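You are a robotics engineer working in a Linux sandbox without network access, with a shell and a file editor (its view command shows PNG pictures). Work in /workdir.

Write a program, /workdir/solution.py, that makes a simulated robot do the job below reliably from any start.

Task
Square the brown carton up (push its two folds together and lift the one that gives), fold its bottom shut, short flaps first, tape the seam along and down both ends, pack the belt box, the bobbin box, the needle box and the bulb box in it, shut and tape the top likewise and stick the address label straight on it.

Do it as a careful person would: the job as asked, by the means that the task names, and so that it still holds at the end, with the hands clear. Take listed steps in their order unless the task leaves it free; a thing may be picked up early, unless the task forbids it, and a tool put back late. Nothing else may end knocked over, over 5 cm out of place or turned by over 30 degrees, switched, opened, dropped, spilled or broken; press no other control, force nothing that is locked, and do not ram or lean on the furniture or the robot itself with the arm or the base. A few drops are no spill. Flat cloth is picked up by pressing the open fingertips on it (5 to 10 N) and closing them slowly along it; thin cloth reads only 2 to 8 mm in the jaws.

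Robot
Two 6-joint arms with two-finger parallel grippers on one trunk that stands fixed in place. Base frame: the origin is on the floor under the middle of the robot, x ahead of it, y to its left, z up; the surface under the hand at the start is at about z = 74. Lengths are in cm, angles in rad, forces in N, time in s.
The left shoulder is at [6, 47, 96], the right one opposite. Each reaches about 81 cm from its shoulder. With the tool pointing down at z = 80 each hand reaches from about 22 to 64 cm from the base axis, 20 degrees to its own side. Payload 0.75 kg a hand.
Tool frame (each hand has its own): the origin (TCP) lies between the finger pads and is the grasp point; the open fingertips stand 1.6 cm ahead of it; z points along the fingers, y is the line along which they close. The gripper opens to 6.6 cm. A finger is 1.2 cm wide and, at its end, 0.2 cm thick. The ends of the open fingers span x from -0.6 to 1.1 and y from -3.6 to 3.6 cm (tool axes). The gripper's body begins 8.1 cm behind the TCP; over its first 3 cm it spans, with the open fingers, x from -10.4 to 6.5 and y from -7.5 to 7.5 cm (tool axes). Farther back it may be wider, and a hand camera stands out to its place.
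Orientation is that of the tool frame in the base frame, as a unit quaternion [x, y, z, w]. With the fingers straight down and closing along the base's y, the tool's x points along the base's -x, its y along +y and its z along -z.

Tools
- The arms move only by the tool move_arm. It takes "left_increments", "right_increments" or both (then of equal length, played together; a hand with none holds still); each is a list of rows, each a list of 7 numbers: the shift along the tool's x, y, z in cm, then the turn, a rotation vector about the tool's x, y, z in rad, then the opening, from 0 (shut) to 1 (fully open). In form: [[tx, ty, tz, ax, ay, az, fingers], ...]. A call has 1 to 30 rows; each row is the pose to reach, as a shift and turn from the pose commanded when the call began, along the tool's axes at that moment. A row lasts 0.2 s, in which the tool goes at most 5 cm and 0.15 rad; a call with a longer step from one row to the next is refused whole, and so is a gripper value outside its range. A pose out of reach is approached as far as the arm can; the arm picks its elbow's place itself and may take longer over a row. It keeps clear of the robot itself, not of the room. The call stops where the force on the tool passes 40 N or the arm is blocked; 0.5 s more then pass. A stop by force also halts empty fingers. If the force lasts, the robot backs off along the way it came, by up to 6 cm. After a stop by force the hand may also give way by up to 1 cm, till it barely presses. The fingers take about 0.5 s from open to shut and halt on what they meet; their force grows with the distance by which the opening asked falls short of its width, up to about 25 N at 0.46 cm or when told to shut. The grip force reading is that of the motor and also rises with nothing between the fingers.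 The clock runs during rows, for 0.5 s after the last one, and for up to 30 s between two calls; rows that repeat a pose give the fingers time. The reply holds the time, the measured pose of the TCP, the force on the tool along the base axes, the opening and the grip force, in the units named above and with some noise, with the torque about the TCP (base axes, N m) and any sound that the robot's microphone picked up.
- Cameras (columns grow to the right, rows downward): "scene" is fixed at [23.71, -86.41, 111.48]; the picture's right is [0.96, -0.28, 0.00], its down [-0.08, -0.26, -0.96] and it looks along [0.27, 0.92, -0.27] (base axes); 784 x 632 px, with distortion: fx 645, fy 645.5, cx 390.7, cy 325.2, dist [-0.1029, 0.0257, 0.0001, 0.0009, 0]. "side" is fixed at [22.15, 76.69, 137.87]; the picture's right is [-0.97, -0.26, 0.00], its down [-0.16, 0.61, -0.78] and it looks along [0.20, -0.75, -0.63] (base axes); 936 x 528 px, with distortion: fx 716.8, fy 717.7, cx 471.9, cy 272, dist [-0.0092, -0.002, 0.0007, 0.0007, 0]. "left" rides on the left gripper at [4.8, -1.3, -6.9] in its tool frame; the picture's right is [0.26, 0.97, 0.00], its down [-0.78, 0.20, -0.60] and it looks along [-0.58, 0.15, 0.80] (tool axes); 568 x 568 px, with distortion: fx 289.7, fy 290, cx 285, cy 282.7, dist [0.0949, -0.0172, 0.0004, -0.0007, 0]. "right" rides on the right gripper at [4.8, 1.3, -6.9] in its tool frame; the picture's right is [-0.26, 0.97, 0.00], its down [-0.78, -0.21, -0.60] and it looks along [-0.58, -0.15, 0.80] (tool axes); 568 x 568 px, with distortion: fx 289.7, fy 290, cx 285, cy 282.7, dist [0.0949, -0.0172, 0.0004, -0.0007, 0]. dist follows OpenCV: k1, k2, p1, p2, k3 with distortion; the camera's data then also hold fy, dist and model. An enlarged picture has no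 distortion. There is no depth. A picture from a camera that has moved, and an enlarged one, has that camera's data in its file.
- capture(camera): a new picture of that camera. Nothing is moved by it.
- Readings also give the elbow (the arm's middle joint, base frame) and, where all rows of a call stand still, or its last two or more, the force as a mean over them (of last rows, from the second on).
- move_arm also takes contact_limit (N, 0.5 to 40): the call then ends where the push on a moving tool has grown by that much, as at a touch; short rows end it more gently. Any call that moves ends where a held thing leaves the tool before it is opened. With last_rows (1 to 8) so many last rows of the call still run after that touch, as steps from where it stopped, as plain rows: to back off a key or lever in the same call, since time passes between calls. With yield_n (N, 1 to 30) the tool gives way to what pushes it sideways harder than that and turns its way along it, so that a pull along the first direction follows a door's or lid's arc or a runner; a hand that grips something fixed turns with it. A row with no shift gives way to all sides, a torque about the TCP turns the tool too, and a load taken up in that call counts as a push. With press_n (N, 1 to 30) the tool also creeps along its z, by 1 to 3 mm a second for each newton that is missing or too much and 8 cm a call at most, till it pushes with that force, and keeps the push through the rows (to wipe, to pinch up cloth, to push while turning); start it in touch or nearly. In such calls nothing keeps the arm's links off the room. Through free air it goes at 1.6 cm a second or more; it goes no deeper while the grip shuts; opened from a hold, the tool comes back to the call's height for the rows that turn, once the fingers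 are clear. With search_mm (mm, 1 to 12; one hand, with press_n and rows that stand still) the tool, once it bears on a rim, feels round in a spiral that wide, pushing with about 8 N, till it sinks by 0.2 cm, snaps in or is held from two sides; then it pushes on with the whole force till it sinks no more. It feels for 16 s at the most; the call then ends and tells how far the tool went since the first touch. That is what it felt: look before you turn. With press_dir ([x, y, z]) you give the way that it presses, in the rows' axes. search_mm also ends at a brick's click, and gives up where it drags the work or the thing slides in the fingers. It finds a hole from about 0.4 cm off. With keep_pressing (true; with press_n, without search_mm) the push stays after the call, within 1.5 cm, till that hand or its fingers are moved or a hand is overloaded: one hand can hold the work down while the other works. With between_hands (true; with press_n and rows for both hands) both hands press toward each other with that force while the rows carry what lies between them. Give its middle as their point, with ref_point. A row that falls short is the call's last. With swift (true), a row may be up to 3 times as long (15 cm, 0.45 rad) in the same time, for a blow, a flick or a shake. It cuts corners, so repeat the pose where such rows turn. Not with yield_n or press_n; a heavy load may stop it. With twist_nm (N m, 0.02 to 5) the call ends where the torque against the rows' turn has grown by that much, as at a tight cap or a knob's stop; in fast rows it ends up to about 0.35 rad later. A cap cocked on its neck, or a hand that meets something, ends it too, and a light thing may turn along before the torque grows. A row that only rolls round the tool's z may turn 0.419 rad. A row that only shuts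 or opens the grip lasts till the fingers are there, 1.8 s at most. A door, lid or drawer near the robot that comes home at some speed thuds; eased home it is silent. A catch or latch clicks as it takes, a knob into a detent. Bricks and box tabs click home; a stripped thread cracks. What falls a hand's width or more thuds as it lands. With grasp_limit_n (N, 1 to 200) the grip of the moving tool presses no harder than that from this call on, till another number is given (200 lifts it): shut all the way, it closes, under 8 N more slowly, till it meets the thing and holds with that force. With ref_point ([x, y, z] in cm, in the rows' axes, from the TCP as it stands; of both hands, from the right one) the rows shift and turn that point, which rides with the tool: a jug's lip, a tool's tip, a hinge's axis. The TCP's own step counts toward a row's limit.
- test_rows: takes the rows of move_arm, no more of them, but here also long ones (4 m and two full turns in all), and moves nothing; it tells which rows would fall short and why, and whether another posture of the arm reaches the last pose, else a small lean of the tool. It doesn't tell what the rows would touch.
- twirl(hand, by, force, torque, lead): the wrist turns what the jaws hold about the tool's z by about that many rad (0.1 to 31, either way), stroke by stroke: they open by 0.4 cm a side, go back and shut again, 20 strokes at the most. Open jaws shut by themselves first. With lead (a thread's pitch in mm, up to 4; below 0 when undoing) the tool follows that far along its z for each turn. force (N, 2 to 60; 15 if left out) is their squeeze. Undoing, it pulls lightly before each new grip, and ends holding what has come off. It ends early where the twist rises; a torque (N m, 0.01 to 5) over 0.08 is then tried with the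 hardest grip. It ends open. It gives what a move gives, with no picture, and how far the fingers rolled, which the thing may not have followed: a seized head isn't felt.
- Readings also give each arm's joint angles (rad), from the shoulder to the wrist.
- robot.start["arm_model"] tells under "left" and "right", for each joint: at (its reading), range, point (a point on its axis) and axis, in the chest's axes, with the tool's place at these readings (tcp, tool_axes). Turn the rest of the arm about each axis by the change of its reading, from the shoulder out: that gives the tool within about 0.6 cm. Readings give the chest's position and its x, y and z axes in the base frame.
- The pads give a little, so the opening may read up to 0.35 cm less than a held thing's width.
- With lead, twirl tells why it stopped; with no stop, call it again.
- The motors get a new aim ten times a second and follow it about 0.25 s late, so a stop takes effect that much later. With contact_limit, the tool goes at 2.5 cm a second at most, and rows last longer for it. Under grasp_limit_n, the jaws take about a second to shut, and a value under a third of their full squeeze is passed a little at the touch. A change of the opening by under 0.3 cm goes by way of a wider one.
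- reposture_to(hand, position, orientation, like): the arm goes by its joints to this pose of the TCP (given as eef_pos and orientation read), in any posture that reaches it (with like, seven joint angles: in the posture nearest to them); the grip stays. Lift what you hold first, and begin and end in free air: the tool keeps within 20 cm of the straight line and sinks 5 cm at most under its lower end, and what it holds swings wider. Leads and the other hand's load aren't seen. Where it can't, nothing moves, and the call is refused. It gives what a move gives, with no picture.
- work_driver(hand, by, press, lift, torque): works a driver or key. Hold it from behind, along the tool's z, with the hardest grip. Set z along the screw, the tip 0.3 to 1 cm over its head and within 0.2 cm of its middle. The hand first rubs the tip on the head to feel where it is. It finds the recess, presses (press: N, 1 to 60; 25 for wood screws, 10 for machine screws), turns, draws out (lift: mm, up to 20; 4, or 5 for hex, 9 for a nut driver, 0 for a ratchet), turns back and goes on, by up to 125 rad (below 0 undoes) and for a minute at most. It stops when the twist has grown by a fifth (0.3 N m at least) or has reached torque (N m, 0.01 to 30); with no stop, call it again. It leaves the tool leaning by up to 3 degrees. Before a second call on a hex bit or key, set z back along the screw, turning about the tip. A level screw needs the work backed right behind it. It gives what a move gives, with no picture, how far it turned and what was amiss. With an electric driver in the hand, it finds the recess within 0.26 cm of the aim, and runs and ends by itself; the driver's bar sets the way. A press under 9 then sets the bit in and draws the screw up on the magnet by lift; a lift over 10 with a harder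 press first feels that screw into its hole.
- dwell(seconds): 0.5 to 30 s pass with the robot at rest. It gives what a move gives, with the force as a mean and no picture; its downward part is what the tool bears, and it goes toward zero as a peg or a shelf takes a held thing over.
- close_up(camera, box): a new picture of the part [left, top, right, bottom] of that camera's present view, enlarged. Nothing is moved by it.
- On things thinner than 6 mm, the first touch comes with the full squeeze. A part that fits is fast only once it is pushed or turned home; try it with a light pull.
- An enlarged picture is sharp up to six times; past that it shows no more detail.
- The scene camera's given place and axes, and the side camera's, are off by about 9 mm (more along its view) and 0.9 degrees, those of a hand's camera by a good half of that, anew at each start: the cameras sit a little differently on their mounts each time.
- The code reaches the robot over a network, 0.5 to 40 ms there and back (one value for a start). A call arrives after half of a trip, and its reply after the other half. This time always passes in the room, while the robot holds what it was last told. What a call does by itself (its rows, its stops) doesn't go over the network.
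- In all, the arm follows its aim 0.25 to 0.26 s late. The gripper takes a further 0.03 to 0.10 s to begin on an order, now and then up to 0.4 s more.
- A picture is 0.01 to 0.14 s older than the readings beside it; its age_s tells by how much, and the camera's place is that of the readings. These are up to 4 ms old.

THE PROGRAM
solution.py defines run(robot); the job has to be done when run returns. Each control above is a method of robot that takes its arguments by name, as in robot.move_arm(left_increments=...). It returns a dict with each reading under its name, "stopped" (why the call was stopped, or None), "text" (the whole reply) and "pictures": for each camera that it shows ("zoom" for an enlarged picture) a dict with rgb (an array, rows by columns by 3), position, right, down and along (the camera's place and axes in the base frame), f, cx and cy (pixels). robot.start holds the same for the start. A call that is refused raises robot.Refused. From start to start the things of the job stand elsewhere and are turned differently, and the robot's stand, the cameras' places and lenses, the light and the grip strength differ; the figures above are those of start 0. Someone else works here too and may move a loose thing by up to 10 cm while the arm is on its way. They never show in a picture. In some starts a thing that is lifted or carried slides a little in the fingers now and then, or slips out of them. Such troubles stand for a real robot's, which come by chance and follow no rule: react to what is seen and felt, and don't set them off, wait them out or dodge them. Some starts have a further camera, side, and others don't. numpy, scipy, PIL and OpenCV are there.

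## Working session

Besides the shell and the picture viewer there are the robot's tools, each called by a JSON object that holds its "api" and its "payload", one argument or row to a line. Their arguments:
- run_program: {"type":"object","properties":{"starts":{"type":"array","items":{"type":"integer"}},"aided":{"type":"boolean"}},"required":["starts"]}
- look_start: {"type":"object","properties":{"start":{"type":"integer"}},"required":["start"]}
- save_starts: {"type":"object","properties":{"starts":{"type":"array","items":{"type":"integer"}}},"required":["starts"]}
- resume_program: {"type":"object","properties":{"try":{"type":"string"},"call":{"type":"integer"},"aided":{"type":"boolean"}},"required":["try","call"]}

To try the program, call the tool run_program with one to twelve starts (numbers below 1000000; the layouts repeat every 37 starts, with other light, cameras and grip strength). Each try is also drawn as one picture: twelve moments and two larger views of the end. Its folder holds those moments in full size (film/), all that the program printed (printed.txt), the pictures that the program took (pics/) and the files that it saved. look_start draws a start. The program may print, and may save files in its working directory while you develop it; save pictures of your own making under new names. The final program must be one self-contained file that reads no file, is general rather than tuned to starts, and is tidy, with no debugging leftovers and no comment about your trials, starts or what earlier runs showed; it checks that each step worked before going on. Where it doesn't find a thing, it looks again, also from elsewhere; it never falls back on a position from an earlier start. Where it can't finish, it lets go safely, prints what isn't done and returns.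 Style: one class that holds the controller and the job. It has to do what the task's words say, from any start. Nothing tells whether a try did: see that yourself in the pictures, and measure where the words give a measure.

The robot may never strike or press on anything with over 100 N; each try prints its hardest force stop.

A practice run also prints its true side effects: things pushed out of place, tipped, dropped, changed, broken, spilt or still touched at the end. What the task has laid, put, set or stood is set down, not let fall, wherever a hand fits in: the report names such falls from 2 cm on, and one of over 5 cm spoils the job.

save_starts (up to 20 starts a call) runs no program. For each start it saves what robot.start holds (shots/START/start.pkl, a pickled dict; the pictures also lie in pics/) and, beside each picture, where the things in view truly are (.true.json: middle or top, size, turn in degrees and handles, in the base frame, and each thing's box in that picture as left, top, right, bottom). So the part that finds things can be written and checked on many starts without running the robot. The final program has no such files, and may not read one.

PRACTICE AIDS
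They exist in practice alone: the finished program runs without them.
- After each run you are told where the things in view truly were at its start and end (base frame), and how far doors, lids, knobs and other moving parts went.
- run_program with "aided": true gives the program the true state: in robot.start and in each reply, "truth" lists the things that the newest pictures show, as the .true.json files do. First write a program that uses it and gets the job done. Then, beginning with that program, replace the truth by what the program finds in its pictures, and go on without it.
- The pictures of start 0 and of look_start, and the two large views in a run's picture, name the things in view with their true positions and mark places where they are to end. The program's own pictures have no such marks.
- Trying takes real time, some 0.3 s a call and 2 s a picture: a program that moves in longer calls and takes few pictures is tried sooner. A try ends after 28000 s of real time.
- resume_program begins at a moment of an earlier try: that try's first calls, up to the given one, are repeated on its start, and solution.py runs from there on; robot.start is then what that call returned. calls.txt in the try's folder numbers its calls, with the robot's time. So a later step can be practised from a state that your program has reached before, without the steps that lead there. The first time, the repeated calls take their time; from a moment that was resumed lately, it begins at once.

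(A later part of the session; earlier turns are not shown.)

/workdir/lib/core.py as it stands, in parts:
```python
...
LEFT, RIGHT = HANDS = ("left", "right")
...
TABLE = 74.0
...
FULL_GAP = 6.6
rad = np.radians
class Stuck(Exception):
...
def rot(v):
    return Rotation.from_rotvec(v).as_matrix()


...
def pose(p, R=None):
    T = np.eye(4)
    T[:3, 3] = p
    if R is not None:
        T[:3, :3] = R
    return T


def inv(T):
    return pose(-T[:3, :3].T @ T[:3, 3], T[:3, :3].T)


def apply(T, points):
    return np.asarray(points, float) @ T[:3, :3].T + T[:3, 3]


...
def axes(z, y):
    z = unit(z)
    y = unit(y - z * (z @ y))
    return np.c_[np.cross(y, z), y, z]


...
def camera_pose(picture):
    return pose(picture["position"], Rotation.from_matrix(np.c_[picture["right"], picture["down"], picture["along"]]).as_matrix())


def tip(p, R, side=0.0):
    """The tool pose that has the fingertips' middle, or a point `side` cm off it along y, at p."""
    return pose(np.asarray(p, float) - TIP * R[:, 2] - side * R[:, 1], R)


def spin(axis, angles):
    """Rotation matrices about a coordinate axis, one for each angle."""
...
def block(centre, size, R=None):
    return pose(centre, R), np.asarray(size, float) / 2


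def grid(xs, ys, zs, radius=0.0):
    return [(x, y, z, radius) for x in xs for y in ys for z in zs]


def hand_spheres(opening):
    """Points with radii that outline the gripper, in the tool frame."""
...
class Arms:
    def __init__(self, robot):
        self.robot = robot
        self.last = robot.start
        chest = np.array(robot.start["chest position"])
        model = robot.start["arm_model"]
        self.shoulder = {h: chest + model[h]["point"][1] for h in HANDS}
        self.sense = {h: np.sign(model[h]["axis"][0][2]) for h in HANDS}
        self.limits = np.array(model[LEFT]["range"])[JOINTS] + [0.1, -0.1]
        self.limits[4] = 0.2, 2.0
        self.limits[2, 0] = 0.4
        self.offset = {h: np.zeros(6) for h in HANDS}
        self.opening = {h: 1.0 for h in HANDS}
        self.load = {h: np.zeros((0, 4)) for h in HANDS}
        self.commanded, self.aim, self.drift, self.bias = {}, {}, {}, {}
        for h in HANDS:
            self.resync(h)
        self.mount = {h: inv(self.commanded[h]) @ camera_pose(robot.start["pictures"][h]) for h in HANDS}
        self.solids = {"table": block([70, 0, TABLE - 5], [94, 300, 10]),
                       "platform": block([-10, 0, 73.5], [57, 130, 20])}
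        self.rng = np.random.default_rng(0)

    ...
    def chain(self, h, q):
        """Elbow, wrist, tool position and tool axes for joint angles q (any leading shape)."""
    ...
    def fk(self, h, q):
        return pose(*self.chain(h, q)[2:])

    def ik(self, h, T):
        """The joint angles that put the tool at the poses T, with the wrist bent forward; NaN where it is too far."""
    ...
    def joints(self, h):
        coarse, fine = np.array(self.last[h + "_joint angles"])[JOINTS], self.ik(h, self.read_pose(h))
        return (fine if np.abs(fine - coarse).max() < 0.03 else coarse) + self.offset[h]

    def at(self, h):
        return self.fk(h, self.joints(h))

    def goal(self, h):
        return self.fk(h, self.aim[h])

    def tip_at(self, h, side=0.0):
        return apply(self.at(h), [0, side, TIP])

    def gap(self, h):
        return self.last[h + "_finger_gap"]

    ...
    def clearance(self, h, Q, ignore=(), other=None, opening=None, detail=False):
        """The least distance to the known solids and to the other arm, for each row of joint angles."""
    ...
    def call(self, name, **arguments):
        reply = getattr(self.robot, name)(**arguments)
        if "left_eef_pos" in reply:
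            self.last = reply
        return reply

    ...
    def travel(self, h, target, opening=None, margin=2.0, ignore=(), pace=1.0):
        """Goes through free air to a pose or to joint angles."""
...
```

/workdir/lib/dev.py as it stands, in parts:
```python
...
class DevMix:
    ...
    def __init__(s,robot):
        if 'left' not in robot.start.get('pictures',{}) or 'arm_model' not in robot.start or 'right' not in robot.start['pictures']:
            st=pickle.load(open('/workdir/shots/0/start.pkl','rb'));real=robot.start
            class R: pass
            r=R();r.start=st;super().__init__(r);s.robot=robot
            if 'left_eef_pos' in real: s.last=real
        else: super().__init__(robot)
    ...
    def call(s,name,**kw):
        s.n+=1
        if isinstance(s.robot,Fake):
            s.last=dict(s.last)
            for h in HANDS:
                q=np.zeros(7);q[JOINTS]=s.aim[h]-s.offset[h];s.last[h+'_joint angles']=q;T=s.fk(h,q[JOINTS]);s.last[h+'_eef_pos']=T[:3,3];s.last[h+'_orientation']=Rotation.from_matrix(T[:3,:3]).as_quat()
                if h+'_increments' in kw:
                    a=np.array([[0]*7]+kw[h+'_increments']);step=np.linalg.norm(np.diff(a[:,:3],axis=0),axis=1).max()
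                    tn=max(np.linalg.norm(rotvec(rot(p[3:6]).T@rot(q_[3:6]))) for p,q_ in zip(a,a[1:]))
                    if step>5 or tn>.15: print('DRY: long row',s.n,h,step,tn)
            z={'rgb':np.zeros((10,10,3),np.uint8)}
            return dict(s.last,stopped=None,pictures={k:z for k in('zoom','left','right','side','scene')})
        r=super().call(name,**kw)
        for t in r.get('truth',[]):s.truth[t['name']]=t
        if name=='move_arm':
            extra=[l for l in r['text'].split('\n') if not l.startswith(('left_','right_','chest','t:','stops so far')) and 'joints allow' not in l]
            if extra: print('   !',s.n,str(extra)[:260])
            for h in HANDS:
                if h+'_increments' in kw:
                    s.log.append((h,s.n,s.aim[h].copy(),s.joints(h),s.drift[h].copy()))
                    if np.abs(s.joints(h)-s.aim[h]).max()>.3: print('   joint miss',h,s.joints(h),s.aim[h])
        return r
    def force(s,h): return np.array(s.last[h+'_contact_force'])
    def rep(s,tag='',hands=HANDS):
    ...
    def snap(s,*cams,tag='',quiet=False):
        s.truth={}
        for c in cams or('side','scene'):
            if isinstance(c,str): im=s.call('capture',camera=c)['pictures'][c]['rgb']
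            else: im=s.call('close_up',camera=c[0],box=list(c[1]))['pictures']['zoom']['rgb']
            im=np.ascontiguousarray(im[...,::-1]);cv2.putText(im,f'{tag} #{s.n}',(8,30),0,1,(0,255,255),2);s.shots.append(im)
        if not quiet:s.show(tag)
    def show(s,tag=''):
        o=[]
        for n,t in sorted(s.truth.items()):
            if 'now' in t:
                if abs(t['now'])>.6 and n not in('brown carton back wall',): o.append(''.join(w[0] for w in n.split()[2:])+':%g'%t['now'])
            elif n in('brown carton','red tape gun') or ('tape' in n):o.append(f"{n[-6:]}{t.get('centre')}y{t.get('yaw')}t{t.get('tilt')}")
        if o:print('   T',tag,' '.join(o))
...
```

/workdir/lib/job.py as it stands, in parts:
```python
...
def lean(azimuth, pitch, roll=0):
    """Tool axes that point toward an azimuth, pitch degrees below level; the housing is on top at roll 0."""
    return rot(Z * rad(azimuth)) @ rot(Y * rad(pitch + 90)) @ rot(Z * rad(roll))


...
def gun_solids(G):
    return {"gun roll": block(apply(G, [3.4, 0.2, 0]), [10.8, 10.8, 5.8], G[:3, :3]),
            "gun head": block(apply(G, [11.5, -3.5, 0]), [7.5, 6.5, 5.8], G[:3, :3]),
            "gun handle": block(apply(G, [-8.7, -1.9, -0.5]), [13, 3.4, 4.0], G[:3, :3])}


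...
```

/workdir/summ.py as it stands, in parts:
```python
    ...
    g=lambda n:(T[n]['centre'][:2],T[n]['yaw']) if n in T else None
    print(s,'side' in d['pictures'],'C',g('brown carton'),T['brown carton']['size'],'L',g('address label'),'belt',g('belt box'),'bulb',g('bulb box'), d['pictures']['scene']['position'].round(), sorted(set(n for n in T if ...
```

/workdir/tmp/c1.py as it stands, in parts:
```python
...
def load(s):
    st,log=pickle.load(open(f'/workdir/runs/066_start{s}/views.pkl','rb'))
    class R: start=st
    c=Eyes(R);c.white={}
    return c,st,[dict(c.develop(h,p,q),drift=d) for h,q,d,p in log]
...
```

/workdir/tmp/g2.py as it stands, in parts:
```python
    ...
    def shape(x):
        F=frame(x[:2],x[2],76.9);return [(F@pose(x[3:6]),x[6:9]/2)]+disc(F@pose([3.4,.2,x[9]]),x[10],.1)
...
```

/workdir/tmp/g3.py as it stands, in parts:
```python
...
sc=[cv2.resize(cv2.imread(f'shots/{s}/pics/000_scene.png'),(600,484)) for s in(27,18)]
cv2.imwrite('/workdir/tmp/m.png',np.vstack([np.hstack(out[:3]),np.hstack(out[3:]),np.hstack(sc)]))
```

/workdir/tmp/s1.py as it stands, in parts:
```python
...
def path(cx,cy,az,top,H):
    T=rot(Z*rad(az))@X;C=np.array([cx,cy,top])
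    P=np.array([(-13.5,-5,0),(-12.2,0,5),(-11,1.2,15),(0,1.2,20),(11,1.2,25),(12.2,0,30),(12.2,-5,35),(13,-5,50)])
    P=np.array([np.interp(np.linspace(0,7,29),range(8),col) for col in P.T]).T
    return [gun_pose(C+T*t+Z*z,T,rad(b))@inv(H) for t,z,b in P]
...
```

```bash
cd /workdir; cat > lib/see.py <<'E'
from core import *
from scipy.ndimage import binary_fill_holes, map_coordinates

SHORT, LONG = 0, 1
OWN = {LEFT: 1, RIGHT: -1}
HALF = np.array([11.17, 7.67])
HINGE = (4.7, 5.1)
FLAP, BOARD, SLOT = 7.5, 0.35, 0.75
FLAT = 2.0
LABEL, LABEL_HEIGHT = np.array([11.4, 7.6]), 81.5
GUN_HEIGHT = 76.9
TRAY_FLOOR = 74.4
# colour, size and place on the tray
BOXES = {"belt box": ("green", (11, 5, 3), (10, 0)), "bobbin box": ("blue", (9.5, 4.5, 2.8), (1.5, -0.5)),
         "needle box": ("red", (7, 4, 2.4), (-8.5, 4.25)), "bulb box": ("yellow", (6.8, 3.4, 3.4), (-8.5, -4.25))}
# the hue's middle and half width in degrees, and the least saturation
COLOURS = {"brown": (31, 15, 0.28), "red": (0, 16, 0.42), "green": (145, 35, 0.25), "blue": (218, 22, 0.36), "yellow": (48, 10, 0.55)}
CUBE = np.array([(x, y, z) for x in (-1, 1) for y in (-1, 1) for z in (-1, 1)], float)
CUBE_EDGES = np.array([(i, j) for i in range(8) for j in range(i) if np.abs(CUBE[i] - CUBE[j]).sum() == 2])


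def frame(xy, azimuth, z=0.0):
    return pose([xy[0], xy[1], z], rot(Z * rad(azimuth)))


def heading(T):
    return np.degrees(np.arctan2(T[1, 0], T[0, 0]))


def lean(azimuth, pitch, roll=0):
    """Tool axes that point toward an azimuth, pitch degrees below level; the housing is on top at roll 0."""
    return rot(Z * rad(azimuth)) @ rot(Y * rad(pitch + 90)) @ rot(Z * rad(roll))


def placed(T, solids):
    return {name: (T @ place, half) for name, (place, half) in solids.items()}


def corners(solids):
    return np.array([apply(T, CUBE * half) for T, half in solids.values()])


def disc(name, centre, radius, height):
    size = [2 * radius * np.cos(np.pi / 16), 2 * radius * np.sin(np.pi / 16), height]
    return {f"{name} {k}": block(centre, size, rot(Z * np.pi * k / 8)) for k in range(8)}


def carton_parts(upper=(0, 0), lower=0, skew=90):
    """Walls and flaps as blocks, about the sleeve's middle: x runs along the long walls and z toward the upper flaps.
    upper holds the angles of the short and the long ones, or of all four; the lower ones are straight at 0 and shut at 90."""
    d, h = 7.5 * np.cos(rad(skew)), 7.5 * np.sin(rad(skew))
    ring = np.array([[11 + d, -h, 0], [11 - d, h, 0], [-11 - d, h, 0], [-11 + d, -h, 0]])
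    parts = {}
    for i, (a, b) in enumerate(zip(ring, np.roll(ring, -1, 0))):
        kind, width = i % 2, np.linalg.norm(b - a)
        out = np.cross(b - a, Z) / width
        middle = (a + b + out * BOARD) / 2
        parts[f"carton wall {i}"] = block(middle, [width, BOARD, 2 * HINGE[kind]], axes(Z, out))
        for part, up, f in (("flap", Z, rad(upper[i % len(upper)])), ("foot", -Z, rad(lower))):
            along = up * np.cos(f) - out * np.sin(f)
            parts[f"carton {part} {i}"] = block(middle + up * HINGE[kind] + along * FLAP / 2, [width - SLOT, BOARD, FLAP],
                                                axes(along, out * np.cos(f) + up * np.sin(f)))
    return parts


def lying(skew):
    """The sleeve's frame where the carton lies on a long wall, from that wall's middle with x toward the top flaps."""
    return pose([0, -7.5 * np.cos(rad(skew)), TABLE + BOARD + 7.5 * np.sin(rad(skew))], np.c_[Y, Z, X])


def lying_carton(skew=FLAT):
    return placed(lying(skew), carton_parts(skew=skew))


def box_shape(name):
    size = BOXES[name][1]
    return {name: block([0, 0, TRAY_FLOOR + size[2] / 2], size)}


GUN_RED = {"gun handle": block([-9, 0, 0.15], [12.75, 1.8, 3]), **disc("gun core", [3.4, 2.65, 2.62], 3.71, 0.1)}
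GUN_SOLIDS = {"gun handle": block([-9, 0, -0.5], [13, 2.4, 4.4]), **disc("gun roll", [3.4, 2.65, 0], 5.5, 5.8),
              "gun head": block([11.5, -1.4, 0], [7.5, 6.5, 5.8])}
FEEDER = {"feeder": block([2.4, 0, 77.7], [11, 11, 7.4])}
LABEL_SHAPE = {"label": block([0, 0, LABEL_HEIGHT], [*LABEL, 0.02])}


def project(view, points, T=None):
    T = view["pose"] if T is None else T
    p = (np.asarray(points, float) - T[:3, 3]) @ T[:3, :3]
    return p[..., :2] / np.maximum(p[..., 2:], 0.5) * view["focal"] + view["centre"]


def silhouette(view, bodies, T=None):
    """The mask that convex bodies, given by their corners, cover in a view."""
    mask = np.zeros(view["rgb"].shape[:2], np.uint8)
    for body in bodies:
        outline = np.round(np.clip(project(view, body, T), -3e4, 3e4) * 16).astype(np.int32)
        cv2.fillConvexPoly(mask, cv2.convexHull(outline), 1, shift=4)
    return mask


def sample(image, uv, outside=0.0, order=1):
    return map_coordinates(image, [uv[..., 1], uv[..., 0]], order=order, cval=outside, output=np.float32)


def colour_map(view, colour):
    """How much each pixel looks like a colour, from 0 to 1."""
    if colour not in view:
        rgb = cv2.GaussianBlur(view["rgb"].astype(np.float32) / view["white"], (0, 0), 0.8)
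        hue, saturation, value = cv2.split(cv2.cvtColor(rgb, cv2.COLOR_RGB2HSV))
        if colour == "white":
            likeness = np.clip((rgb.min(2) - 0.7) / 0.6, 0, 1)
        elif colour == "black":
            likeness = np.clip((0.6 - value) / 0.2, 0, 1) * (saturation * value < 0.12)
        else:
            middle, width, least = COLOURS[colour]
            likeness = (np.clip((width - np.abs((hue - middle + 180) % 360 - 180)) / 6 + 0.5, 0, 1)
                        * np.clip((saturation * value / (value + 0.04) - least) / 0.2 + 0.5, 0, 1))
        if colour != "brown":
            solid = binary_fill_holes(cv2.morphologyEx(likeness, cv2.MORPH_CLOSE, np.ones((3, 3))) > 0.7)
            likeness = np.maximum(likeness, cv2.erode(solid.astype(np.uint8), np.ones((3, 3))))
        view[colour] = (likeness * ~view["hidden"]).astype(np.float32)
    return view[colour]


def outline_matches(view, bodies, colour, reach, T=None):
    """Points on the outline of blocks, as edge and share along it, with the nearest border of the colour and its normal."""
    ends = project(view, bodies, T)[:, CUBE_EDGES].reshape(-1, 2, 2)
    lengths = np.linalg.norm(ends[:, 1] - ends[:, 0], axis=1)
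    counts = np.minimum((lengths + 3) // 7, 30).astype(int)
    edge = np.repeat(np.arange(len(ends)), counts)
    share = (np.arange(len(edge)) - np.repeat(np.cumsum(counts) - counts, counts) + 0.5) / counts[edge]
    along = (ends[:, 1] - ends[:, 0])[edge]
    uv, normal = ends[edge, 0] + along * share[:, None], along[:, ::-1] * [1, -1] / lengths[edge, None]
    mask = cv2.morphologyEx(silhouette(view, bodies, T), cv2.MORPH_CLOSE, np.ones((7, 7), np.uint8))
    side = sample(mask, uv - normal * 1.6, 1, 0) - sample(mask, uv + normal * 1.6, 1, 0)
    keep = (side != 0) & (sample(view["hidden"], uv, 1, 0) == 0)
    edge, share, uv, normal = edge[keep], share[keep], uv[keep], normal[keep] * side[keep, None]
    steps = np.arange(-reach - 2, reach + 2.1, 0.5)
    rays = uv[:, None] + normal[:, None] * steps[:, None]
    profile, blind = sample(colour_map(view, colour), rays), sample(view["hidden"], rays, 1, 0)
    fall = (profile[:, :-8] - profile[:, 8:]) * (1 - np.maximum(blind[:, :-8], blind[:, 8:]))
    best = (fall * (1 - 0.3 * np.abs(steps[4:-4]) / reach)).argmax(1)
    near = np.maximum(fall - 0.2, 0) * (np.abs(np.arange(fall.shape[1]) - best[:, None]) <= 6)
    found = fall[np.arange(len(best)), best] > 0.4
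    border = uv + normal * (near @ steps[4:-4] / (near.sum(1) + 1e-9))[:, None]
    return edge[found], share[found], border[found], normal[found], len(found)


def fit_outline(views, shape, guess, spread, colour, cameras=None, reaches=(30, 16, 8, 4)):
    """Adjusts numbers till the outline of shape(numbers) lies on the colour's border in all views.
    Gives the numbers and, for each view, how many outline points agree and how many were in sight."""
    x = guess = np.array(guess, float)
    cameras = cameras or (lambda x: [view["pose"] for view in views])
    for reach in reaches:
        bodies = corners(shape(x))
        matches = [outline_matches(view, bodies, colour, reach, T) for view, T in zip(views, cameras(x))]

        def misses(x):
            ends = corners(shape(x))[:, CUBE_EDGES].reshape(-1, 2, 3)
            return [((project(view, ends[edge, 0] + (ends[edge, 1] - ends[edge, 0]) * share[:, None], T) - border) * normal).sum(1)
                    for view, T, (edge, share, border, normal, _) in zip(views, cameras(x), matches)]

        miss = np.concatenate(misses(x))
        slope = np.array([(np.concatenate(misses(x + d)) - miss) / 1e-3 for d in np.diag(spread) * 1e-3]).T
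        step, scale = np.zeros(len(x)), reach / 4
        for attempt in range(8):
            weight = 1 / (1 + ((miss + slope @ step) / (scale * max(4 - attempt, 1))) ** 2) / (3 * scale) ** 2
            step = -np.linalg.solve((slope.T * weight) @ slope + np.eye(len(x)), (slope.T * weight) @ miss + (x - guess) / spread)
        x = x + step * spread
    return x, np.array([((np.abs(miss) < 2.5).sum(), match[4]) for miss, match in zip(misses(x), matches)])


def likely_places(views, solids, colour, guess, leeway, count=3):
    """The places (x, y, azimuth) within a leeway of the guess where a shape covers most of the colour."""
    bodies = corners(solids)
    middles = bodies.mean(1, keepdims=True)
    points = np.concatenate([middles + (bodies - middles) * s for s in (0.45, 0.85)], 1).reshape(-1, 3)
    points = np.unique(points.round(), axis=0) if len(points) > 100 else points
    size = np.ptp(points[:, :2], axis=0).max()
    steps = np.array([size / 16 + 0.4, size / 16 + 0.4, 4 + 80 / size])
    places = np.stack(np.meshgrid(*[g + np.arange(-(r // d), r // d + 1) * d for g, r, d in zip(guess, leeway, steps)]), -1).reshape(-1, 3)
    spots = points @ spin(2, -rad(places[:, 2])) + (places * [1, 1, 0])[:, None]
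    scores = sum(sample((colour_map(view, colour) - 0.5) * ~view["hidden"], project(view, spots), 0, 0).sum(1) for view in views)
    best = []
    for place in places[np.argsort(-scores)[:400]]:
        if len(best) < count and all(np.abs((place - other) / steps).max() > 2.5 for other in best):
            best.append(place)
    return best


def locate(views, shape, colour, guess, leeway, least=0.55):
    """Where a thing stands on the table: x, y, azimuth and the further numbers that its shape takes; None if it is not seen."""
    def solids(x):
        return placed(frame(x[:2], x[2]), shape(*x[3:]))

    fits = [fit_outline(views, solids, [*place, *guess[3:]], [2, 2, 8, *leeway[3:]], colour, reaches=(24, 14, 8, 4))
            for place in likely_places(views, shape(*guess[3:]), colour, guess[:3], leeway[:3])]
    x, tally = max(fits, key=lambda fit: fit[1].sum(0) @ [2, -1])
    agree, seen = tally.sum(0)
    TRACE.append((colour, x, tally))
    return x if agree > max(least * seen, 12) else None


TRACE = []


class Eyes(Arms):
    def __init__(self, robot):
        super().__init__(robot)
        self.white, self.places = {}, {}
        self.scene_error = np.eye(4)

    def develop(self, camera, picture):
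        """A picture without distortion, with its camera's pose and the parts that the robot hides."""
        focal, centre = np.array([picture["f"], picture.get("fy", picture["f"])]), np.array([picture["cx"], picture["cy"]])
        lens = np.array([[focal[0], 0, centre[0]], [0, focal[1], centre[1]], [0, 0, 1]]), np.array(picture.get("dist", np.zeros(5)), float)
        view = {"camera": camera, "rgb": cv2.undistort(picture["rgb"], *lens), "focal": focal, "centre": centre}
        hidden = (cv2.undistort(np.full(picture["rgb"].shape[:2], 255, np.uint8), *lens) < 255).astype(np.uint8)
        if camera in HANDS:
            view["joints"] = self.joints(camera) - self.offset[camera]
            view["pose"] = self.at(camera) @ self.mount[camera]
            points = hand_spheres(self.gap(camera) / FULL_GAP)[:40, :3]
            fingers = points[0::4].tolist() + points[1::4].tolist(), points[2::4].tolist() + points[3::4].tolist()
            hidden |= cv2.dilate(silhouette(view, fingers, self.mount[camera]), cv2.getStructuringElement(cv2.MORPH_ELLIPSE, (31, 31)))
        else:
            view["pose"] = self.scene_error @ camera_pose(picture)
        for h in set(HANDS) - {camera}:
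            hand, (elbow, wrist) = self.body(h, self.joints(h))[0][0], self.chain(h, self.joints(h))[:2]
            limbs = [np.r_[a + CUBE * 3.2, b + CUBE * 3.2] for a, b in ((self.shoulder[h], elbow), (elbow, wrist), (wrist, hand[83]))]
            limbs += [np.concatenate([part + d for d in CUBE * 0.5]) for part in (hand[:40], hand[40:80], hand[80:98])]
            hidden |= silhouette(view, [limb for limb in limbs if apply(inv(view["pose"]), limb)[:, 2].min() > 1])
        view["hidden"] = cv2.dilate(hidden, np.ones((5, 5), np.uint8)) > 0
        if camera not in self.white:
            spots = project(view, np.array(grid(np.arange(29, 62, 1.5), np.arange(-50, 45, 1.5), (TABLE,)))[:, :3]).round().astype(int)
            spots = spots[sample(view["hidden"], spots, 1, 0) == 0]
            seen = view["rgb"][spots[:, 1], spots[:, 0]].astype(np.float32)
            seen = seen[(np.ptp(seen, axis=1) < 0.24 * seen.max(1)) & (seen.max(1) > 70)]
            if len(seen) > 40:
                self.white[camera] = np.median(seen, 0)
        view["white"] = self.white.get(camera, np.full(3, 150, np.float32))
        return view

    def look(self, camera):
        return self.develop(camera, self.call("capture", camera=camera)["pictures"][camera])

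    def vantages(self, h, target, distance, count=1500):
        """Free postures from which a hand's camera sees a point from about that far, beside its fingers."""
        pitch, azimuth, roll, tilt, reach = self.rng.uniform([35, 0, 0, 14, 0.85], [90, 360, 360, 24, 1.2], (count, 5)).T
        R = spin(2, rad(azimuth)) @ spin(1, rad(pitch + 90)) @ spin(2, rad(roll))
        eyes = np.tile(np.eye(4), (count, 1, 1))
        eyes[:, :3, 3], eyes[:, :3, :3] = target - R[:, :, 2] * (reach * distance)[:, None], R @ spin(0, -rad(tilt))
        Q = self.ik(h, eyes @ inv(self.mount[h]))
        Q = Q[self.leeway(Q) > 0.1]
        return Q[self.clearance(h, Q, opening=1) > 3] if len(Q) else Q

    def look_from(self, h, target, distance=28, besides=()):
        """A picture of a point from the nearest vantage that is not close to one of the earlier views."""
        Q = self.vantages(h, np.asarray(target, float), distance)
        if not len(Q):
            return self.look("scene")
        eyes = np.array([apply(self.fk(h, q), self.mount[h][:3, 3]) for q in Q])
        crowding = sum(np.maximum(15 - np.linalg.norm(eyes - view["pose"][:3, 3], axis=1), 0) for view in besides)
        self.travel(h, Q[np.argmin(np.abs(Q - self.aim[h]).sum(1) + crowding)], opening=1)
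        return self.look(h)

    def find(self, name, h, shape, colour, guess, leeway, views, least=0.55):
        """Locates a thing in the given views; where that fails, the hand looks for it from elsewhere."""
        views = list(views)
        for attempt in range(4):
            x = locate(views[-3:] if attempt else views, shape, colour, guess, leeway, least)
            if x is not None:
                self.places[name] = x
                return x
            leeway = [max(leeway[0], 12), max(leeway[1], 12), max(leeway[2], 30), *leeway[3:]]
            views += [self.look("scene"), self.look_from(h, [*guess[:2], TABLE + 4], 34, views)]
        raise Stuck(f"the {name} was not found")

    def park(self, h):
        self.travel(h, tip([33, 36 * OWN[h], 103], lean(-25 * OWN[h], 70)), opening=1)

    def calibration_views(self, h, target, count=10):
        Q = self.vantages(h, target, 33, 4000)
        chosen, weights = [self.aim[h]], np.array([2, 2, 2, 1, 1, 0.6])
        for k in range(count):
            chosen.append(Q[np.argmax(np.min([np.linalg.norm((Q - q) * weights, axis=1) for q in chosen], 0))])
        views, chosen = [], chosen[1:]
        while chosen:
            self.travel(h, chosen.pop(int(np.argmin([np.abs(q - self.aim[h]).sum() for q in chosen]))))
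            views.append(self.look(h))
        self.park(h)
        return views

    def calibrate(self):
        """Finds the joints' and the cameras' errors from many views of the flat carton, and gives those views."""
        scene = self.look("scene")
        rough = likely_places([scene], lying_carton(), "brown", (45, 0, 0), (14, 22, 25))[0]
        target = apply(frame(rough[:2], rough[2]), [0, -7.5, TABLE + 1])
        self.solids["unseen"] = block([52, 0, TABLE], [56, 150, 18])
        self.solids["card"] = block([rough[0] + 32, rough[1] + 5, TABLE], [32, 56, 56])
        for h in HANDS:
            self.park(h)
        for attempt in range(3):
            before = self.look("scene")
            views = [view for h in HANDS for view in self.calibration_views(h, target)] + [self.look("scene")]

            def mounts(x):
                return {camera: T @ pose(e[:3], rot(e[3:])) for (camera, T), e in zip(given.items(), x[3:21].reshape(3, 6))}

            def cameras(x):
                mount, offset = mounts(x), dict(zip(HANDS, x[21:].reshape(2, 6)))
                return [self.fk(h, view["joints"] + offset[h]) @ mount[h] if h in HANDS else mount[h] for view in views for h in [view["camera"]]]

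            given = {LEFT: self.mount[LEFT], RIGHT: self.mount[RIGHT], "scene": scene["pose"]}
            rough = likely_places(views, lying_carton(), "brown", rough, (13, 13, 15))[0]
            spread = np.r_[3, 3, 5, np.tile(np.r_[0.35, 0.35, 0.6, rad([0.5] * 3)], 2), 0.7, 0.7, 1.2, rad([0.9] * 3),
                           np.tile(rad([1.2, 1, 1, 2, 3, 3]), 2)]
            x, tally = fit_outline(views, lambda x: placed(frame(x[:2], x[2]), lying_carton()), np.r_[rough, np.zeros(30)], spread,
                                   "brown", cameras, (45, 30, 30, 16, 8, 4, 4))
            TRACE.append(("calibration", x, tally))
            if np.mean(tally[:, 0] > 0.6 * tally[:, 1]) > 0.85:
                break
        else:
            raise Stuck("the flat carton could not be measured")
        for view, T in zip(views, cameras(x)):
            view["pose"] = T
        self.mount, self.offset = mounts(x), dict(zip(HANDS, x[21:].reshape(2, 6)))
        self.scene_error = self.mount.pop("scene") @ inv(given["scene"])
        for h in HANDS:
            self.aim[h] = self.aim[h] + self.offset[h]
        self.places["carton"] = np.r_[x[:3], FLAT]
        return views

    def forget(self, prefix):
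        self.solids = {name: solid for name, solid in self.solids.items() if not name.startswith(prefix)}

    def note(self, prefix, T, solids):
        self.forget(prefix)
        self.solids.update(placed(T, solids))

    def find_box(self, name, views, guess, leeway):
        x = self.find(name, LEFT, lambda: box_shape(name), BOXES[name][0], guess, leeway, views)
        self.note(name, frame(x[:2], x[2]), box_shape(name))
        return frame(x[:2], x[2], TRAY_FLOOR + BOXES[name][1][2] / 2)

    def find_gun(self, views, guess, leeway):
        x = self.find("tape gun", RIGHT, lambda: placed(pose(Z * GUN_HEIGHT), GUN_RED), "red", guess, leeway, views)
        G = frame(x[:2], x[2], GUN_HEIGHT)
        self.note("gun", G, GUN_SOLIDS)
        return G

    def find_label(self, views, guess, leeway):
        x = self.find("address label", RIGHT, lambda: LABEL_SHAPE, "white", guess, leeway, views)
        self.note("feeder", frame(x[:2], x[2]), {**FEEDER, "feeder's label": LABEL_SHAPE["label"]})
        return frame(x[:2], x[2], LABEL_HEIGHT)

    def survey(self):
        """Finds everything on the table and notes it as solids."""
        views = self.calibrate()
        x, y, azimuth = self.places["carton"][:3]
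        self.solids["card"] = block([x + 34, y + 6, TABLE], [32, 44, 56])

        def sights(h, target):
            nearest = sorted((view for view in views if not sample(view["hidden"], project(view, [target]), 1, 0)[0]),
                             key=lambda view: np.linalg.norm(view["pose"][:3, 3] - target))
            return nearest[:3] + [self.look_from(h, target, 34), views[-1]]

        seen = sights(LEFT, np.array([x - 1, y + 27, TABLE + 3]))
        boxes = np.array([self.find_box(name, seen, (x - 1, y + 27, 0), (22, 16, 90))[:2, 3] for name in BOXES]) @ [1, 1j]
        places = np.array([place for _, _, place in BOXES.values()]) @ [1, 1j]
        trays = [(boxes[i] - places[i] * turn / abs(turn), turn / abs(turn))
                 for i in range(4) for j in range(i) for turn in [(boxes[i] - boxes[j]) / (places[i] - places[j])]]
        centre, turn = min(trays, key=lambda tray: np.abs(tray[0] + tray[1] * places - boxes).sum())
        self.solids["tray"] = block([centre.real, centre.imag, TABLE], [30.5, 20.5, 2.6], rot(Z * np.angle(turn)))
        self.park(LEFT)
        self.find_gun(sights(RIGHT, np.array([x - 2, y - 42, TABLE + 3])), (x - 2, y - 44, 0), (14, 16, 40))
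        self.find_label(sights(RIGHT, np.array([x + 21, y - 27, LABEL_HEIGHT])), (x + 21, y - 27, 0), (12, 14, 35))
        self.forget("unseen")
        self.note("carton", frame((x, y), azimuth), lying_carton())
E
python - <<'E'
import sys;sys.path.insert(0,'/workdir/lib')
from core import *
h=hand_spheres(1);print(len(h));print(h[:8]);print(h[38:42],h[66:70],h[78:82],h[96:])
E
```

```text
102
[[-0.6 -3.5  1.6  0. ]
 [-0.6 -3.3  1.6  0. ]
 [-0.6  3.3  1.6  0. ]
 [-0.6  3.5  1.6  0. ]
 [ 0.6 -3.5  1.6  0. ]
 [ 0.6 -3.3  1.6  0. ]
 [ 0.6  3.3  1.6  0. ]
 [ 0.6  3.5  1.6  0. ]]
[[ 2.744  3.97  -5.1    0.   ]
 [ 2.744  6.046 -5.1    0.   ]
 [-2.5   -7.5   -7.1    0.   ]
 [-2.5   -7.5   -9.9    0.   ]] [[ 1.5  7.5 -7.1  0. ]
 [ 1.5  7.5 -9.9  0. ]
 [ 4.  -2.4 -6.7  0. ]
 [ 4.  -2.4 -8.9  0. ]] [[  6.2   2.4  -6.7   0. ]
 [  6.2   2.4  -8.9   0. ]
 [-11.   -2.7  -9.1   0. ]
 [-11.   -2.7 -13.7   0. ]] [[ -6.    2.7  -9.1   0. ]
 [ -6.    2.7 -13.7   0. ]
 [  0.    0.  -12.    3.4]
 [  0.    0.  -15.    3.4]
 [  0.    0.  -18.    3.4]
 [  0.    0.  -20.    3.4]]
```

```bash
cd /workdir; sed -i 's/(wrist, hand\[83\])/(wrist, hand[98])/' lib/see.py; cp lib/job.py lib/job_v1.py; cp lib/dj.py lib/dj_v1.py; cat > lib/job.py <<'E'
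from see import *


class Job(Eyes):
    def stages(self):
        return [self.survey]
E
cat > lib/dj.py <<'E'
import pickle,os,glob,json,time,traceback,sys
from job import *
import see
np.set_printoptions(precision=1,suppress=True,linewidth=200)
INDEX='/workdir/runs/states.txt'
def draw(v,solids=None,colour=None):
    im=np.ascontiguousarray(v['rgb'][...,::-1]);im[v['hidden']]=im[v['hidden']]*.7
    if colour: im[cv2.Canny((colour_map(v,colour)>.5).astype(np.uint8)*255,50,100)>0]=(255,0,0)
    if solids: im[cv2.Canny(silhouette(v,corners(solids))*255,50,100)>0]=(0,255,0)
    return im
class Shell:
    def __init__(s,start): s.start=start
class DJ(Job):
    shoot=();loud=True;dry=False
    def __init__(s,robot):
        if 'arm_model' in robot.start and robot.start.get('t',0)<1e-6:
            super().__init__(robot);s.n=0;s.stage=0
        else:
            key=np.r_[robot.start['t']/20,robot.start['left_eef_pos'],robot.start['right_eef_pos']]
            rows=[json.loads(l) for l in open(INDEX)]
            row=min(rows[::-1],key=lambda r:np.abs(np.array(r[1])-key).sum());print('resume',row[0],np.abs(np.array(row[1])-key).sum().round(2))
            s.__dict__.update(pickle.load(open(row[0],'rb')));s.robot=robot;s.last=robot.start
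        s.shots=[];s.truth={t['name']:t for t in robot.start.get('truth',[])};s.heard=[]
    def save(s,name):
        if s.dry: return
        if s.lastcall!='move_arm': s.call('dwell',seconds=.5)
        d={k:v for k,v in s.__dict__.items() if k not in('robot','shots','last','truth')}
        path=os.path.abspath(name+'.pkl');pickle.dump(d,open(path,'wb'))
        key=np.r_[s.last['t']/20,s.last['left_eef_pos'],s.last['right_eef_pos']]
        open(INDEX,'a').write(json.dumps([path,key.tolist(),s.n])+'\n');print(f'== {name} #{s.n} t{s.last["t"]:.0f}')
    def call(s,name,**kw):
        s.n+=1;s.lastcall=name;r=super().call(name,**kw)
        if r.get('pictures'):
            for t in r.get('truth',[]):s.truth[t['name']]=t
        if name=='move_arm':
            extra=[l for l in r['text'].split('\n') if not l.startswith(('left_','right_','chest','t:','stops so far')) and 'joints allow' not in l]
            if extra: print('   !',s.n,str(extra)[:150])
        return r
    def force(s,h): return np.array(s.last[h+'_contact_force'])
    def mark(s,tag,hands=HANDS):
        if s.loud: print(tag,'#%d'%s.n,*[f"{h[0]}: tip {s.tip_at(h)} err {s.at(h)[:3,3]-s.goal(h)[:3,3]} F {s.force(h).round(0)} g {s.gap(h)}" for h in hands])
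        if s.shoot=='all' or tag in s.shoot: s.snap(tag)
    def snap(s,tag,centre=None,size=24):
        if centre is None:
            centre=np.mean([T[:3,3] for n,(T,_) in s.solids.items() if n.startswith('carton')] or [np.r_[s.places['carton'][:2],82]],0)
        v=s.scene_view;uv=project(v,centre);r=size*v['focal'][0]/np.linalg.norm(v['pose'][:3,3]-centre)
        uv=np.clip(uv,[r,r*.85],[783-r,631-r*.85])
        s.truth={};im=s.call('close_up',camera='scene',box=[int(uv[0]-r),int(uv[1]-r*.85),int(uv[0]+r),int(uv[1]+r*.85)])['pictures']['zoom']['rgb']
        s.add(im[...,::-1],tag);s.show(tag)
    def add(s,im,tag):
        im=np.ascontiguousarray(im);cv2.putText(im,f'{tag} #{s.n}',(8,34),0,im.shape[1]/600,(0,255,255),2);s.shots.append(im);cv2.imwrite(f'snap_{len(s.shots):02d}.jpg',im)
    def develop(s,camera,picture):
        v=super().develop(camera,picture)
        if camera=='scene' and v['rgb'].shape[:2]==(632,784): s.scene_view={k:v[k] for k in('pose','focal','centre')}
        s.views=getattr(s,'views',[])[-0:0];VIEWS.append(v)
        return v
    def show(s,tag=''):
        o=[]
        for n,t in sorted(s.truth.items()):
            if 'now' in t:
                if abs(t['now'])>1.5 and n not in('brown carton back wall','brown carton left wall'): o.append(''.join(w[0] for w in n.split()[2:])+':%.0f'%t['now'])
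            elif n=='brown carton':o.append(f"{t.get('centre')}y{t.get('yaw')}t{t.get('tilt')}")
        if o:print('   T',tag,' '.join(o))
    def sheet(s,cols=4,w=400):
        ims=[cv2.resize(i,(w,int(i.shape[0]*w/i.shape[1])),interpolation=cv2.INTER_AREA) for i in s.shots]
        if not ims:return
        H=max(i.shape[0] for i in ims);cols=min(cols,len(ims));M=np.zeros((H*((len(ims)+cols-1)//cols),cols*w,3),np.uint8)
        for k,i in enumerate(ims):M[k//cols*H:k//cols*H+i.shape[0],k%cols*w:k%cols*w+w]=i
        cv2.imwrite('sheet.jpg',M);cv2.imwrite('/workdir/tmp/m.png',M)
    def drive(s,until=None,after=None):
        t0=time.time()
        try:
            for f in s.stages()[s.stage:]:
                f();s.stage+=1;s.save(f.__name__)
                if after: after(s,f.__name__)
                if f.__name__==until: break
        except Stuck as e:
            print('STUCK',e,[f'{x.name}:{x.lineno}' for x in traceback.extract_tb(sys.exc_info()[2])][1:])
            if not s.dry and hasattr(s,'scene_view'): s.snap('stuck');pickle.dump(VIEWS[-8:],open('stuck_views.pkl','wb'))
        finally: s.sheet();print('real %.0fs'%(time.time()-t0))
VIEWS=[]
E
cat > solution.py <<'E'
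import sys; sys.path.insert(0,'/workdir/lib')
from dj import *
def after(c,name):
    for colour,x,t in TRACE: print(colour,x[:3],t.sum(0),*( [np.degrees(x[21:]),(t[:,0]/np.maximum(t[:,1],1)).min().round(2)] if len(x)>9 else []))
    for n,t in c.truth.items():
        if 'centre' in t and 'now' not in t: print('  T',n,t['centre'],t['yaw'])
    pickle.dump([{k:v for k,v in w.items() if k not in COLOURS and k!='white_'} for w in VIEWS],open('views.pkl','wb'))
def run(robot):
    DJ(robot).drive(after=after)
E
grep -n '"white"' lib/see.py
```

```text
109:        rgb = cv2.GaussianBlur(view["rgb"].astype(np.float32) / view["white"], (0, 0), 0.8)
111:        if colour == "white":
241:        view["white"] = self.white.get(camera, np.full(3, 150, np.float32))
353:        x = self.find("address label", RIGHT, lambda: LABEL_SHAPE, "white", guess, leeway, views)
```

```bash
cd /workdir; sed -i 's/view\["white"\]/view["grey"]/g; s/self\.white/self.grey/g' lib/see.py; sed -i "s/if k not in COLOURS and k!='white_'/if k not in COLOURS and k!='white'/" solution.py
```

```text
(no output)
```

{"api": "run_program", "payload": {
  "starts": [3,18],
  "aided": true
}}

```text
start 3: the program ran to its end; ended at 102 s after 58 calls; force stops 0; side effects: none; picture: runs/067_start3/film.png
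truly, at the start (base frame, cm): brown carton middle [49.9, 3.3, 74.2], turned -92.0 degrees; belt box middle [59.5, 30.8, 75.9], turned -90.0 degrees; brown carton inside top [45.4, 3.5, 81.8], turned -92.0 degrees; bobbin box middle [51.0, 30.7, 75.8], turned -95.0 degrees; needle box middle [41.2, 35.8, 75.6], turned -4.0 degrees; bulb box middle [40.8, 27.3, 76.1], turned 1.0 degrees; address label middle [71.2, -20.6, 81.5], turned -88.0 degrees; brown carton back bottom flap middle [40.6, -11.4, 75.1], turned to 0.0 degrees (shut 90.0, open 0.0); brown carton right bottom flap middle [40.9, -14.9, 74.4], turned to -0.0 degrees (shut 90.0, open 0.0); brown carton front bottom flap middle [41.0, 3.6, 74.2], turned to 0.0 degrees (shut 90.0, open 0.0); brown carton back wall middle [49.5, -11.6, 75.1], turned to 178.0 degrees (shut 90.0, open 0.0); brown carton left bottom flap middle [41.5, 7.1, 74.8], turned to 0.0 degrees (shut 90.0, open 0.0); brown carton right wall middle [49.4, -15.2, 74.4], turned to 2.0 degrees (shut 90.0, open 0.0); brown carton left wall middle [50.0, 6.8, 74.8], turned to 2.0 degrees (shut 90.0, open 0.0); brown carton back top flap middle [58.3, -11.9, 75.1], turned to 0.0 degrees (shut 90.0, open 0.0); brown carton right top flap middle [57.8, -15.4, 74.4], turned to -0.0 degrees (shut 90.0, open 0.0)
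truly, at the end (base frame, cm): brown carton middle [49.9, 3.3, 74.2], turned -92.0 degrees; belt box middle [59.5, 30.8, 75.9], turned -90.0 degrees; brown carton inside top [45.4, 3.5, 81.8], turned -92.0 degrees; bobbin box middle [51.0, 30.7, 75.8], turned -95.0 degrees; needle box middle [41.2, 35.8, 75.6], turned -4.0 degrees; bulb box middle [40.8, 27.3, 76.1], turned 1.0 degrees; address label middle [71.2, -20.6, 81.5], turned -88.0 degrees; red tape gun middle [57.5, -39.2, 76.9], turned 10.0 degrees; brown carton right wall middle [49.4, -15.2, 74.4], turned to 2.0 degrees (shut 90.0, open 0.0); brown carton right top flap middle [57.8, -15.4, 74.4], turned to -0.0 degrees (shut 90.0, open 0.0); brown carton back wall middle [49.5, -11.6, 75.1], turned to 178.0 degrees (shut 90.0, open 0.0); brown carton right bottom flap middle [40.9, -14.9, 74.4], turned to -0.0 degrees (shut 90.0, open 0.0); brown carton back top flap middle [58.3, -11.9, 75.1], turned to 0.0 degrees (shut 90.0, open 0.0); brown carton back bottom flap middle [40.6, -11.4, 75.1], turned to 0.0 degrees (shut 90.0, open 0.0); label feeder middle [73.8, -20.5, 77.7], turned -88.0 degrees; order tray middle [49.5, 31.2, 74.6], turned -92.0 degrees
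truly, parts that move: brown carton back bottom flap turns from 90 (shut) to 0 (open) degrees: 0 at the start, 0 to 0 on the way, 0 at the end; brown carton right bottom flap turns from 90 (shut) to 0 (open) degrees: -0 at the start, -0 to -0 on the way, -0 at the end; brown carton front bottom flap turns from 90 (shut) to 0 (open) degrees: 0 at the start, 0 to 0 on the way, 0 at the end; brown carton back wall turns from 90 (shut) to 0 (open) degrees: 178 at the start, 178 to 178 on the way, 178 at the end; brown carton left bottom flap turns from 90 (shut) to 0 (open) degrees: 0 at the start, 0 to 0 on the way, 0 at the end; brown carton right wall turns from 90 (shut) to 0 (open) degrees: 2 at the start, 2 to 2 on the way, 2 at the end; brown carton left wall turns from 90 (shut) to 0 (open) degrees: 2 at the start, 2 to 2 on the way, 2 at the end; brown carton back top flap turns from 90 (shut) to 0 (open) degrees: 0 at the start, 0 to 0 on the way, 0 at the end
== survey #58 t102
calibration [49.3  2.8 -2.3] [2889 2950] [ 0.8  0.  -0.2 -0.   0.1 -0.6  0.5  0.9 -0.5 -3.5  3.9  0.8] 0.67
green [59.4 30.2 89.7] [114 158]
blue [50.8 30.3 84.8] [114 142]
red [41.  35.2 -5.1] [ 74 120]
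yellow [40.6 27.1  4.4] [ 81 121]
red [ 57.  -41.4   9.5] [211 255]
white [ 70.5 -21.7   0. ] [267 320]
  T brown carton [49.9, 3.3, 74.2] -92.0
  T belt box [59.5, 30.8, 75.9] -90.0
  T bobbin box [51.0, 30.7, 75.8] -95.0
  T needle box [41.2, 35.8, 75.6] -4.0
  T bulb box [40.8, 27.3, 76.1] 1.0
  T address label [71.2, -20.6, 81.5] -88.0
  T order tray [49.5, 31.2, 74.6] -92.0
  T red tape gun [57.5, -39.2, 76.9] 10.0
  T folded blue t-shirt [48.9, -61.0, 75.0] -91.0
  T label feeder [73.8, -20.5, 77.7] -88.0
real 130s

start 18: the program ran to its end; ended at 116 s after 58 calls; force stops 0; side effects: none; picture: runs/067_start18/film.png
truly, at the start (base frame, cm): brown carton middle [40.9, 11.7, 74.2], turned -85.0 degrees; belt box middle [47.6, 36.6, 75.9], turned -84.0 degrees; brown carton inside top [36.5, 11.3, 81.8], turned -85.0 degrees; bobbin box middle [39.2, 35.5, 75.8], turned -89.0 degrees; needle box middle [28.9, 39.4, 75.6], turned 2.0 degrees; bulb box middle [29.5, 31.0, 76.1], turned 7.0 degrees; address label middle [58.7, -15.1, 81.5], turned -86.0 degrees; order tray middle [37.7, 35.9, 74.6], turned -86.0 degrees; brown carton back bottom flap middle [33.4, -4.0, 75.1], turned to 0.0 degrees (shut 90.0, open 0.0); brown carton back wall middle [42.3, -3.2, 75.1], turned to 178.0 degrees (shut 90.0, open 0.0); brown carton left top flap middle [49.1, 16.0, 74.8], turned to 0.0 degrees (shut 90.0, open 0.0); brown carton front bottom flap middle [32.1, 10.9, 74.2], turned to 0.0 degrees (shut 90.0, open 0.0); brown carton left wall middle [40.6, 15.2, 74.8], turned to 2.0 degrees (shut 90.0, open 0.0); brown carton left bottom flap middle [32.1, 14.4, 74.8], turned to 0.0 degrees (shut 90.0, open 0.0); brown carton front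 top flap middle [49.8, 12.5, 74.2], turned to 0.0 degrees (shut 90.0, open 0.0); brown carton back top flap middle [51.1, -2.4, 75.1], turned to 0.0 degrees (shut 90.0, open 0.0)
truly, at the end (base frame, cm): brown carton middle [40.9, 11.7, 74.2], turned -85.0 degrees; belt box middle [47.6, 36.6, 75.9], turned -84.0 degrees; brown carton inside top [36.5, 11.3, 81.8], turned -85.0 degrees; bobbin box middle [39.2, 35.5, 75.8], turned -89.0 degrees; needle box middle [28.9, 39.4, 75.6], turned 2.0 degrees; bulb box middle [29.5, 31.0, 76.1], turned 7.0 degrees; address label middle [58.7, -15.1, 81.5], turned -86.0 degrees; red tape gun middle [41.2, -32.3, 76.9], turned -1.0 degrees; order tray middle [37.7, 35.9, 74.6], turned -86.0 degrees; label feeder middle [61.2, -14.9, 77.7], turned -86.0 degrees; brown carton right wall middle [42.6, -6.8, 74.4], turned to 2.0 degrees (shut 90.0, open 0.0); brown carton right bottom flap middle [34.1, -7.5, 74.4], turned to -0.0 degrees (shut 90.0, open 0.0); folded blue t-shirt middle [37.9, -56.5, 77.1], turned -89.0 degrees; brown carton left bottom flap middle [32.1, 14.4, 74.8], turned to 0.0 degrees (shut 90.0, open 0.0); brown carton right top flap middle [51.0, -6.0, 74.4], turned to -0.0 degrees (shut 90.0, open 0.0); brown carton back wall middle [42.3, -3.2, 75.1], turned to 178.0 degrees (shut 90.0, open 0.0)
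truly, parts that move: brown carton back bottom flap turns from 90 (shut) to 0 (open) degrees: 0 at the start, 0 to 0 on the way, 0 at the end; brown carton back wall turns from 90 (shut) to 0 (open) degrees: 178 at the start, 178 to 178 on the way, 178 at the end; brown carton left top flap turns from 90 (shut) to 0 (open) degrees: 0 at the start, 0 to 0 on the way, 0 at the end; brown carton front bottom flap turns from 90 (shut) to 0 (open) degrees: 0 at the start, 0 to 0 on the way, 0 at the end; brown carton left wall turns from 90 (shut) to 0 (open) degrees: 2 at the start, 2 to 2 on the way, 2 at the end; brown carton left bottom flap turns from 90 (shut) to 0 (open) degrees: 0 at the start, 0 to 0 on the way, 0 at the end; brown carton front top flap turns from 90 (shut) to 0 (open) degrees: 0 at the start, 0 to 0 on the way, 0 at the end; brown carton back top flap turns from 90 (shut) to 0 (open) degrees: 0 at the start, 0 to 0 on the way, 0 at the end
== survey #58 t116
calibration [40.7 12.2  5.2] [2469 2683] [ 0.4  0.1  0.5 -2.5  0.2  0.1 -0.5 -0.6  0.7  2.4  0.2 -1.5] 0.45
green [ 47.   37.3 -83.2] [ 77 122]
blue [ 38.8  36.1 -88.3] [126 174]
red [28.2 40.1 -2. ] [ 87 109]
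yellow [28.9 31.6  8.8] [ 85 130]
red [ 40.7 -33.6  -0.9] [224 263]
white [ 58.7 -14.5   4.4] [229 258]
  T brown carton [40.9, 11.7, 74.2] -85.0
  T belt box [47.6, 36.6, 75.9] -84.0
  T bobbin box [39.2, 35.5, 75.8] -89.0
  T needle box [28.9, 39.4, 75.6] 2.0
  T bulb box [29.5, 31.0, 76.1] 7.0
  T address label [58.7, -15.1, 81.5] -86.0
  T order tray [37.7, 35.9, 74.6] -86.0
  T red tape gun [41.2, -32.3, 76.9] -1.0
  T folded blue t-shirt [37.9, -56.5, 77.1] -89.0
  T label feeder [61.2, -14.9, 77.7] -86.0
real 145s
```

```bash
cd /workdir; cat > tmp/v1.py <<'E'
import sys; sys.path.insert(0,'/workdir/lib')
from dj import *
out=[]
for r in ('067_start3','067_start18'):
    V=pickle.load(open(f'runs/{r}/views.pkl','rb'));d=pickle.load(open(f'runs/{r}/survey.pkl','rb'));P=d['places']
    v=V[-3];row=[]
    for n in BOXES:
        x=P[n];S=placed(frame(x[:2],x[2]),box_shape(n));u=project(v,[*x[:2],76]).astype(int)
        im=np.pad(draw(v,S,BOXES[n][0]),((80,80),(80,80),(0,0)))[u[1]:u[1]+160,u[0]:u[0]+160];row.append(cv2.resize(im,(320,320),interpolation=cv2.INTER_NEAREST))
    v=V[-1];x=P['address label'];u=project(v,[*x[:2],81]).astype(int);im=np.pad(draw(v,placed(frame(x[:2],x[2]),LABEL_SHAPE),'white'),((80,80),(80,80),(0,0)))[u[1]:u[1]+160,u[0]:u[0]+160];row.append(cv2.resize(im,(320,320),interpolation=cv2.INTER_NEAREST))
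    out.append(np.hstack(row));x=P['carton'];sc=cv2.resize(draw(V[-4],placed(frame(x[:2],x[2]),lying_carton()),'brown'),(800,645));out.append(sc)
    print([(c,t) for c,x,t in [(n,0,locate([V[-3]],lambda:box_shape(n),BOXES[n][0],P[n],(2,2,10))) for n in BOXES]],[t[2] for t in TRACE[-4:]])
cv2.imwrite('tmp/m.png',np.vstack([out[0],out[2],np.hstack([out[1],out[3]])]))
E
python tmp/v1.py
```

```text
[('belt box', array([59.7, 29.9, 89.1])), ('bobbin box', array([50.9, 29.9, 84. ])), ('needle box', array([41.2, 35.2, -5.2])), ('bulb box', array([40.8, 26.5,  1.3]))] [array([[32, 33]]), array([[33, 37]]), array([[48, 48]]), array([[18, 32]])]
[('belt box', array([ 46.9,  37. , -83.8])), ('bobbin box', None), ('needle box', array([28. , 40. ,  2.2])), ('bulb box', array([28.6, 31.6,  8. ]))] [array([[36, 43]]), array([[21, 47]]), array([[36, 36]]), array([[18, 29]])]
```

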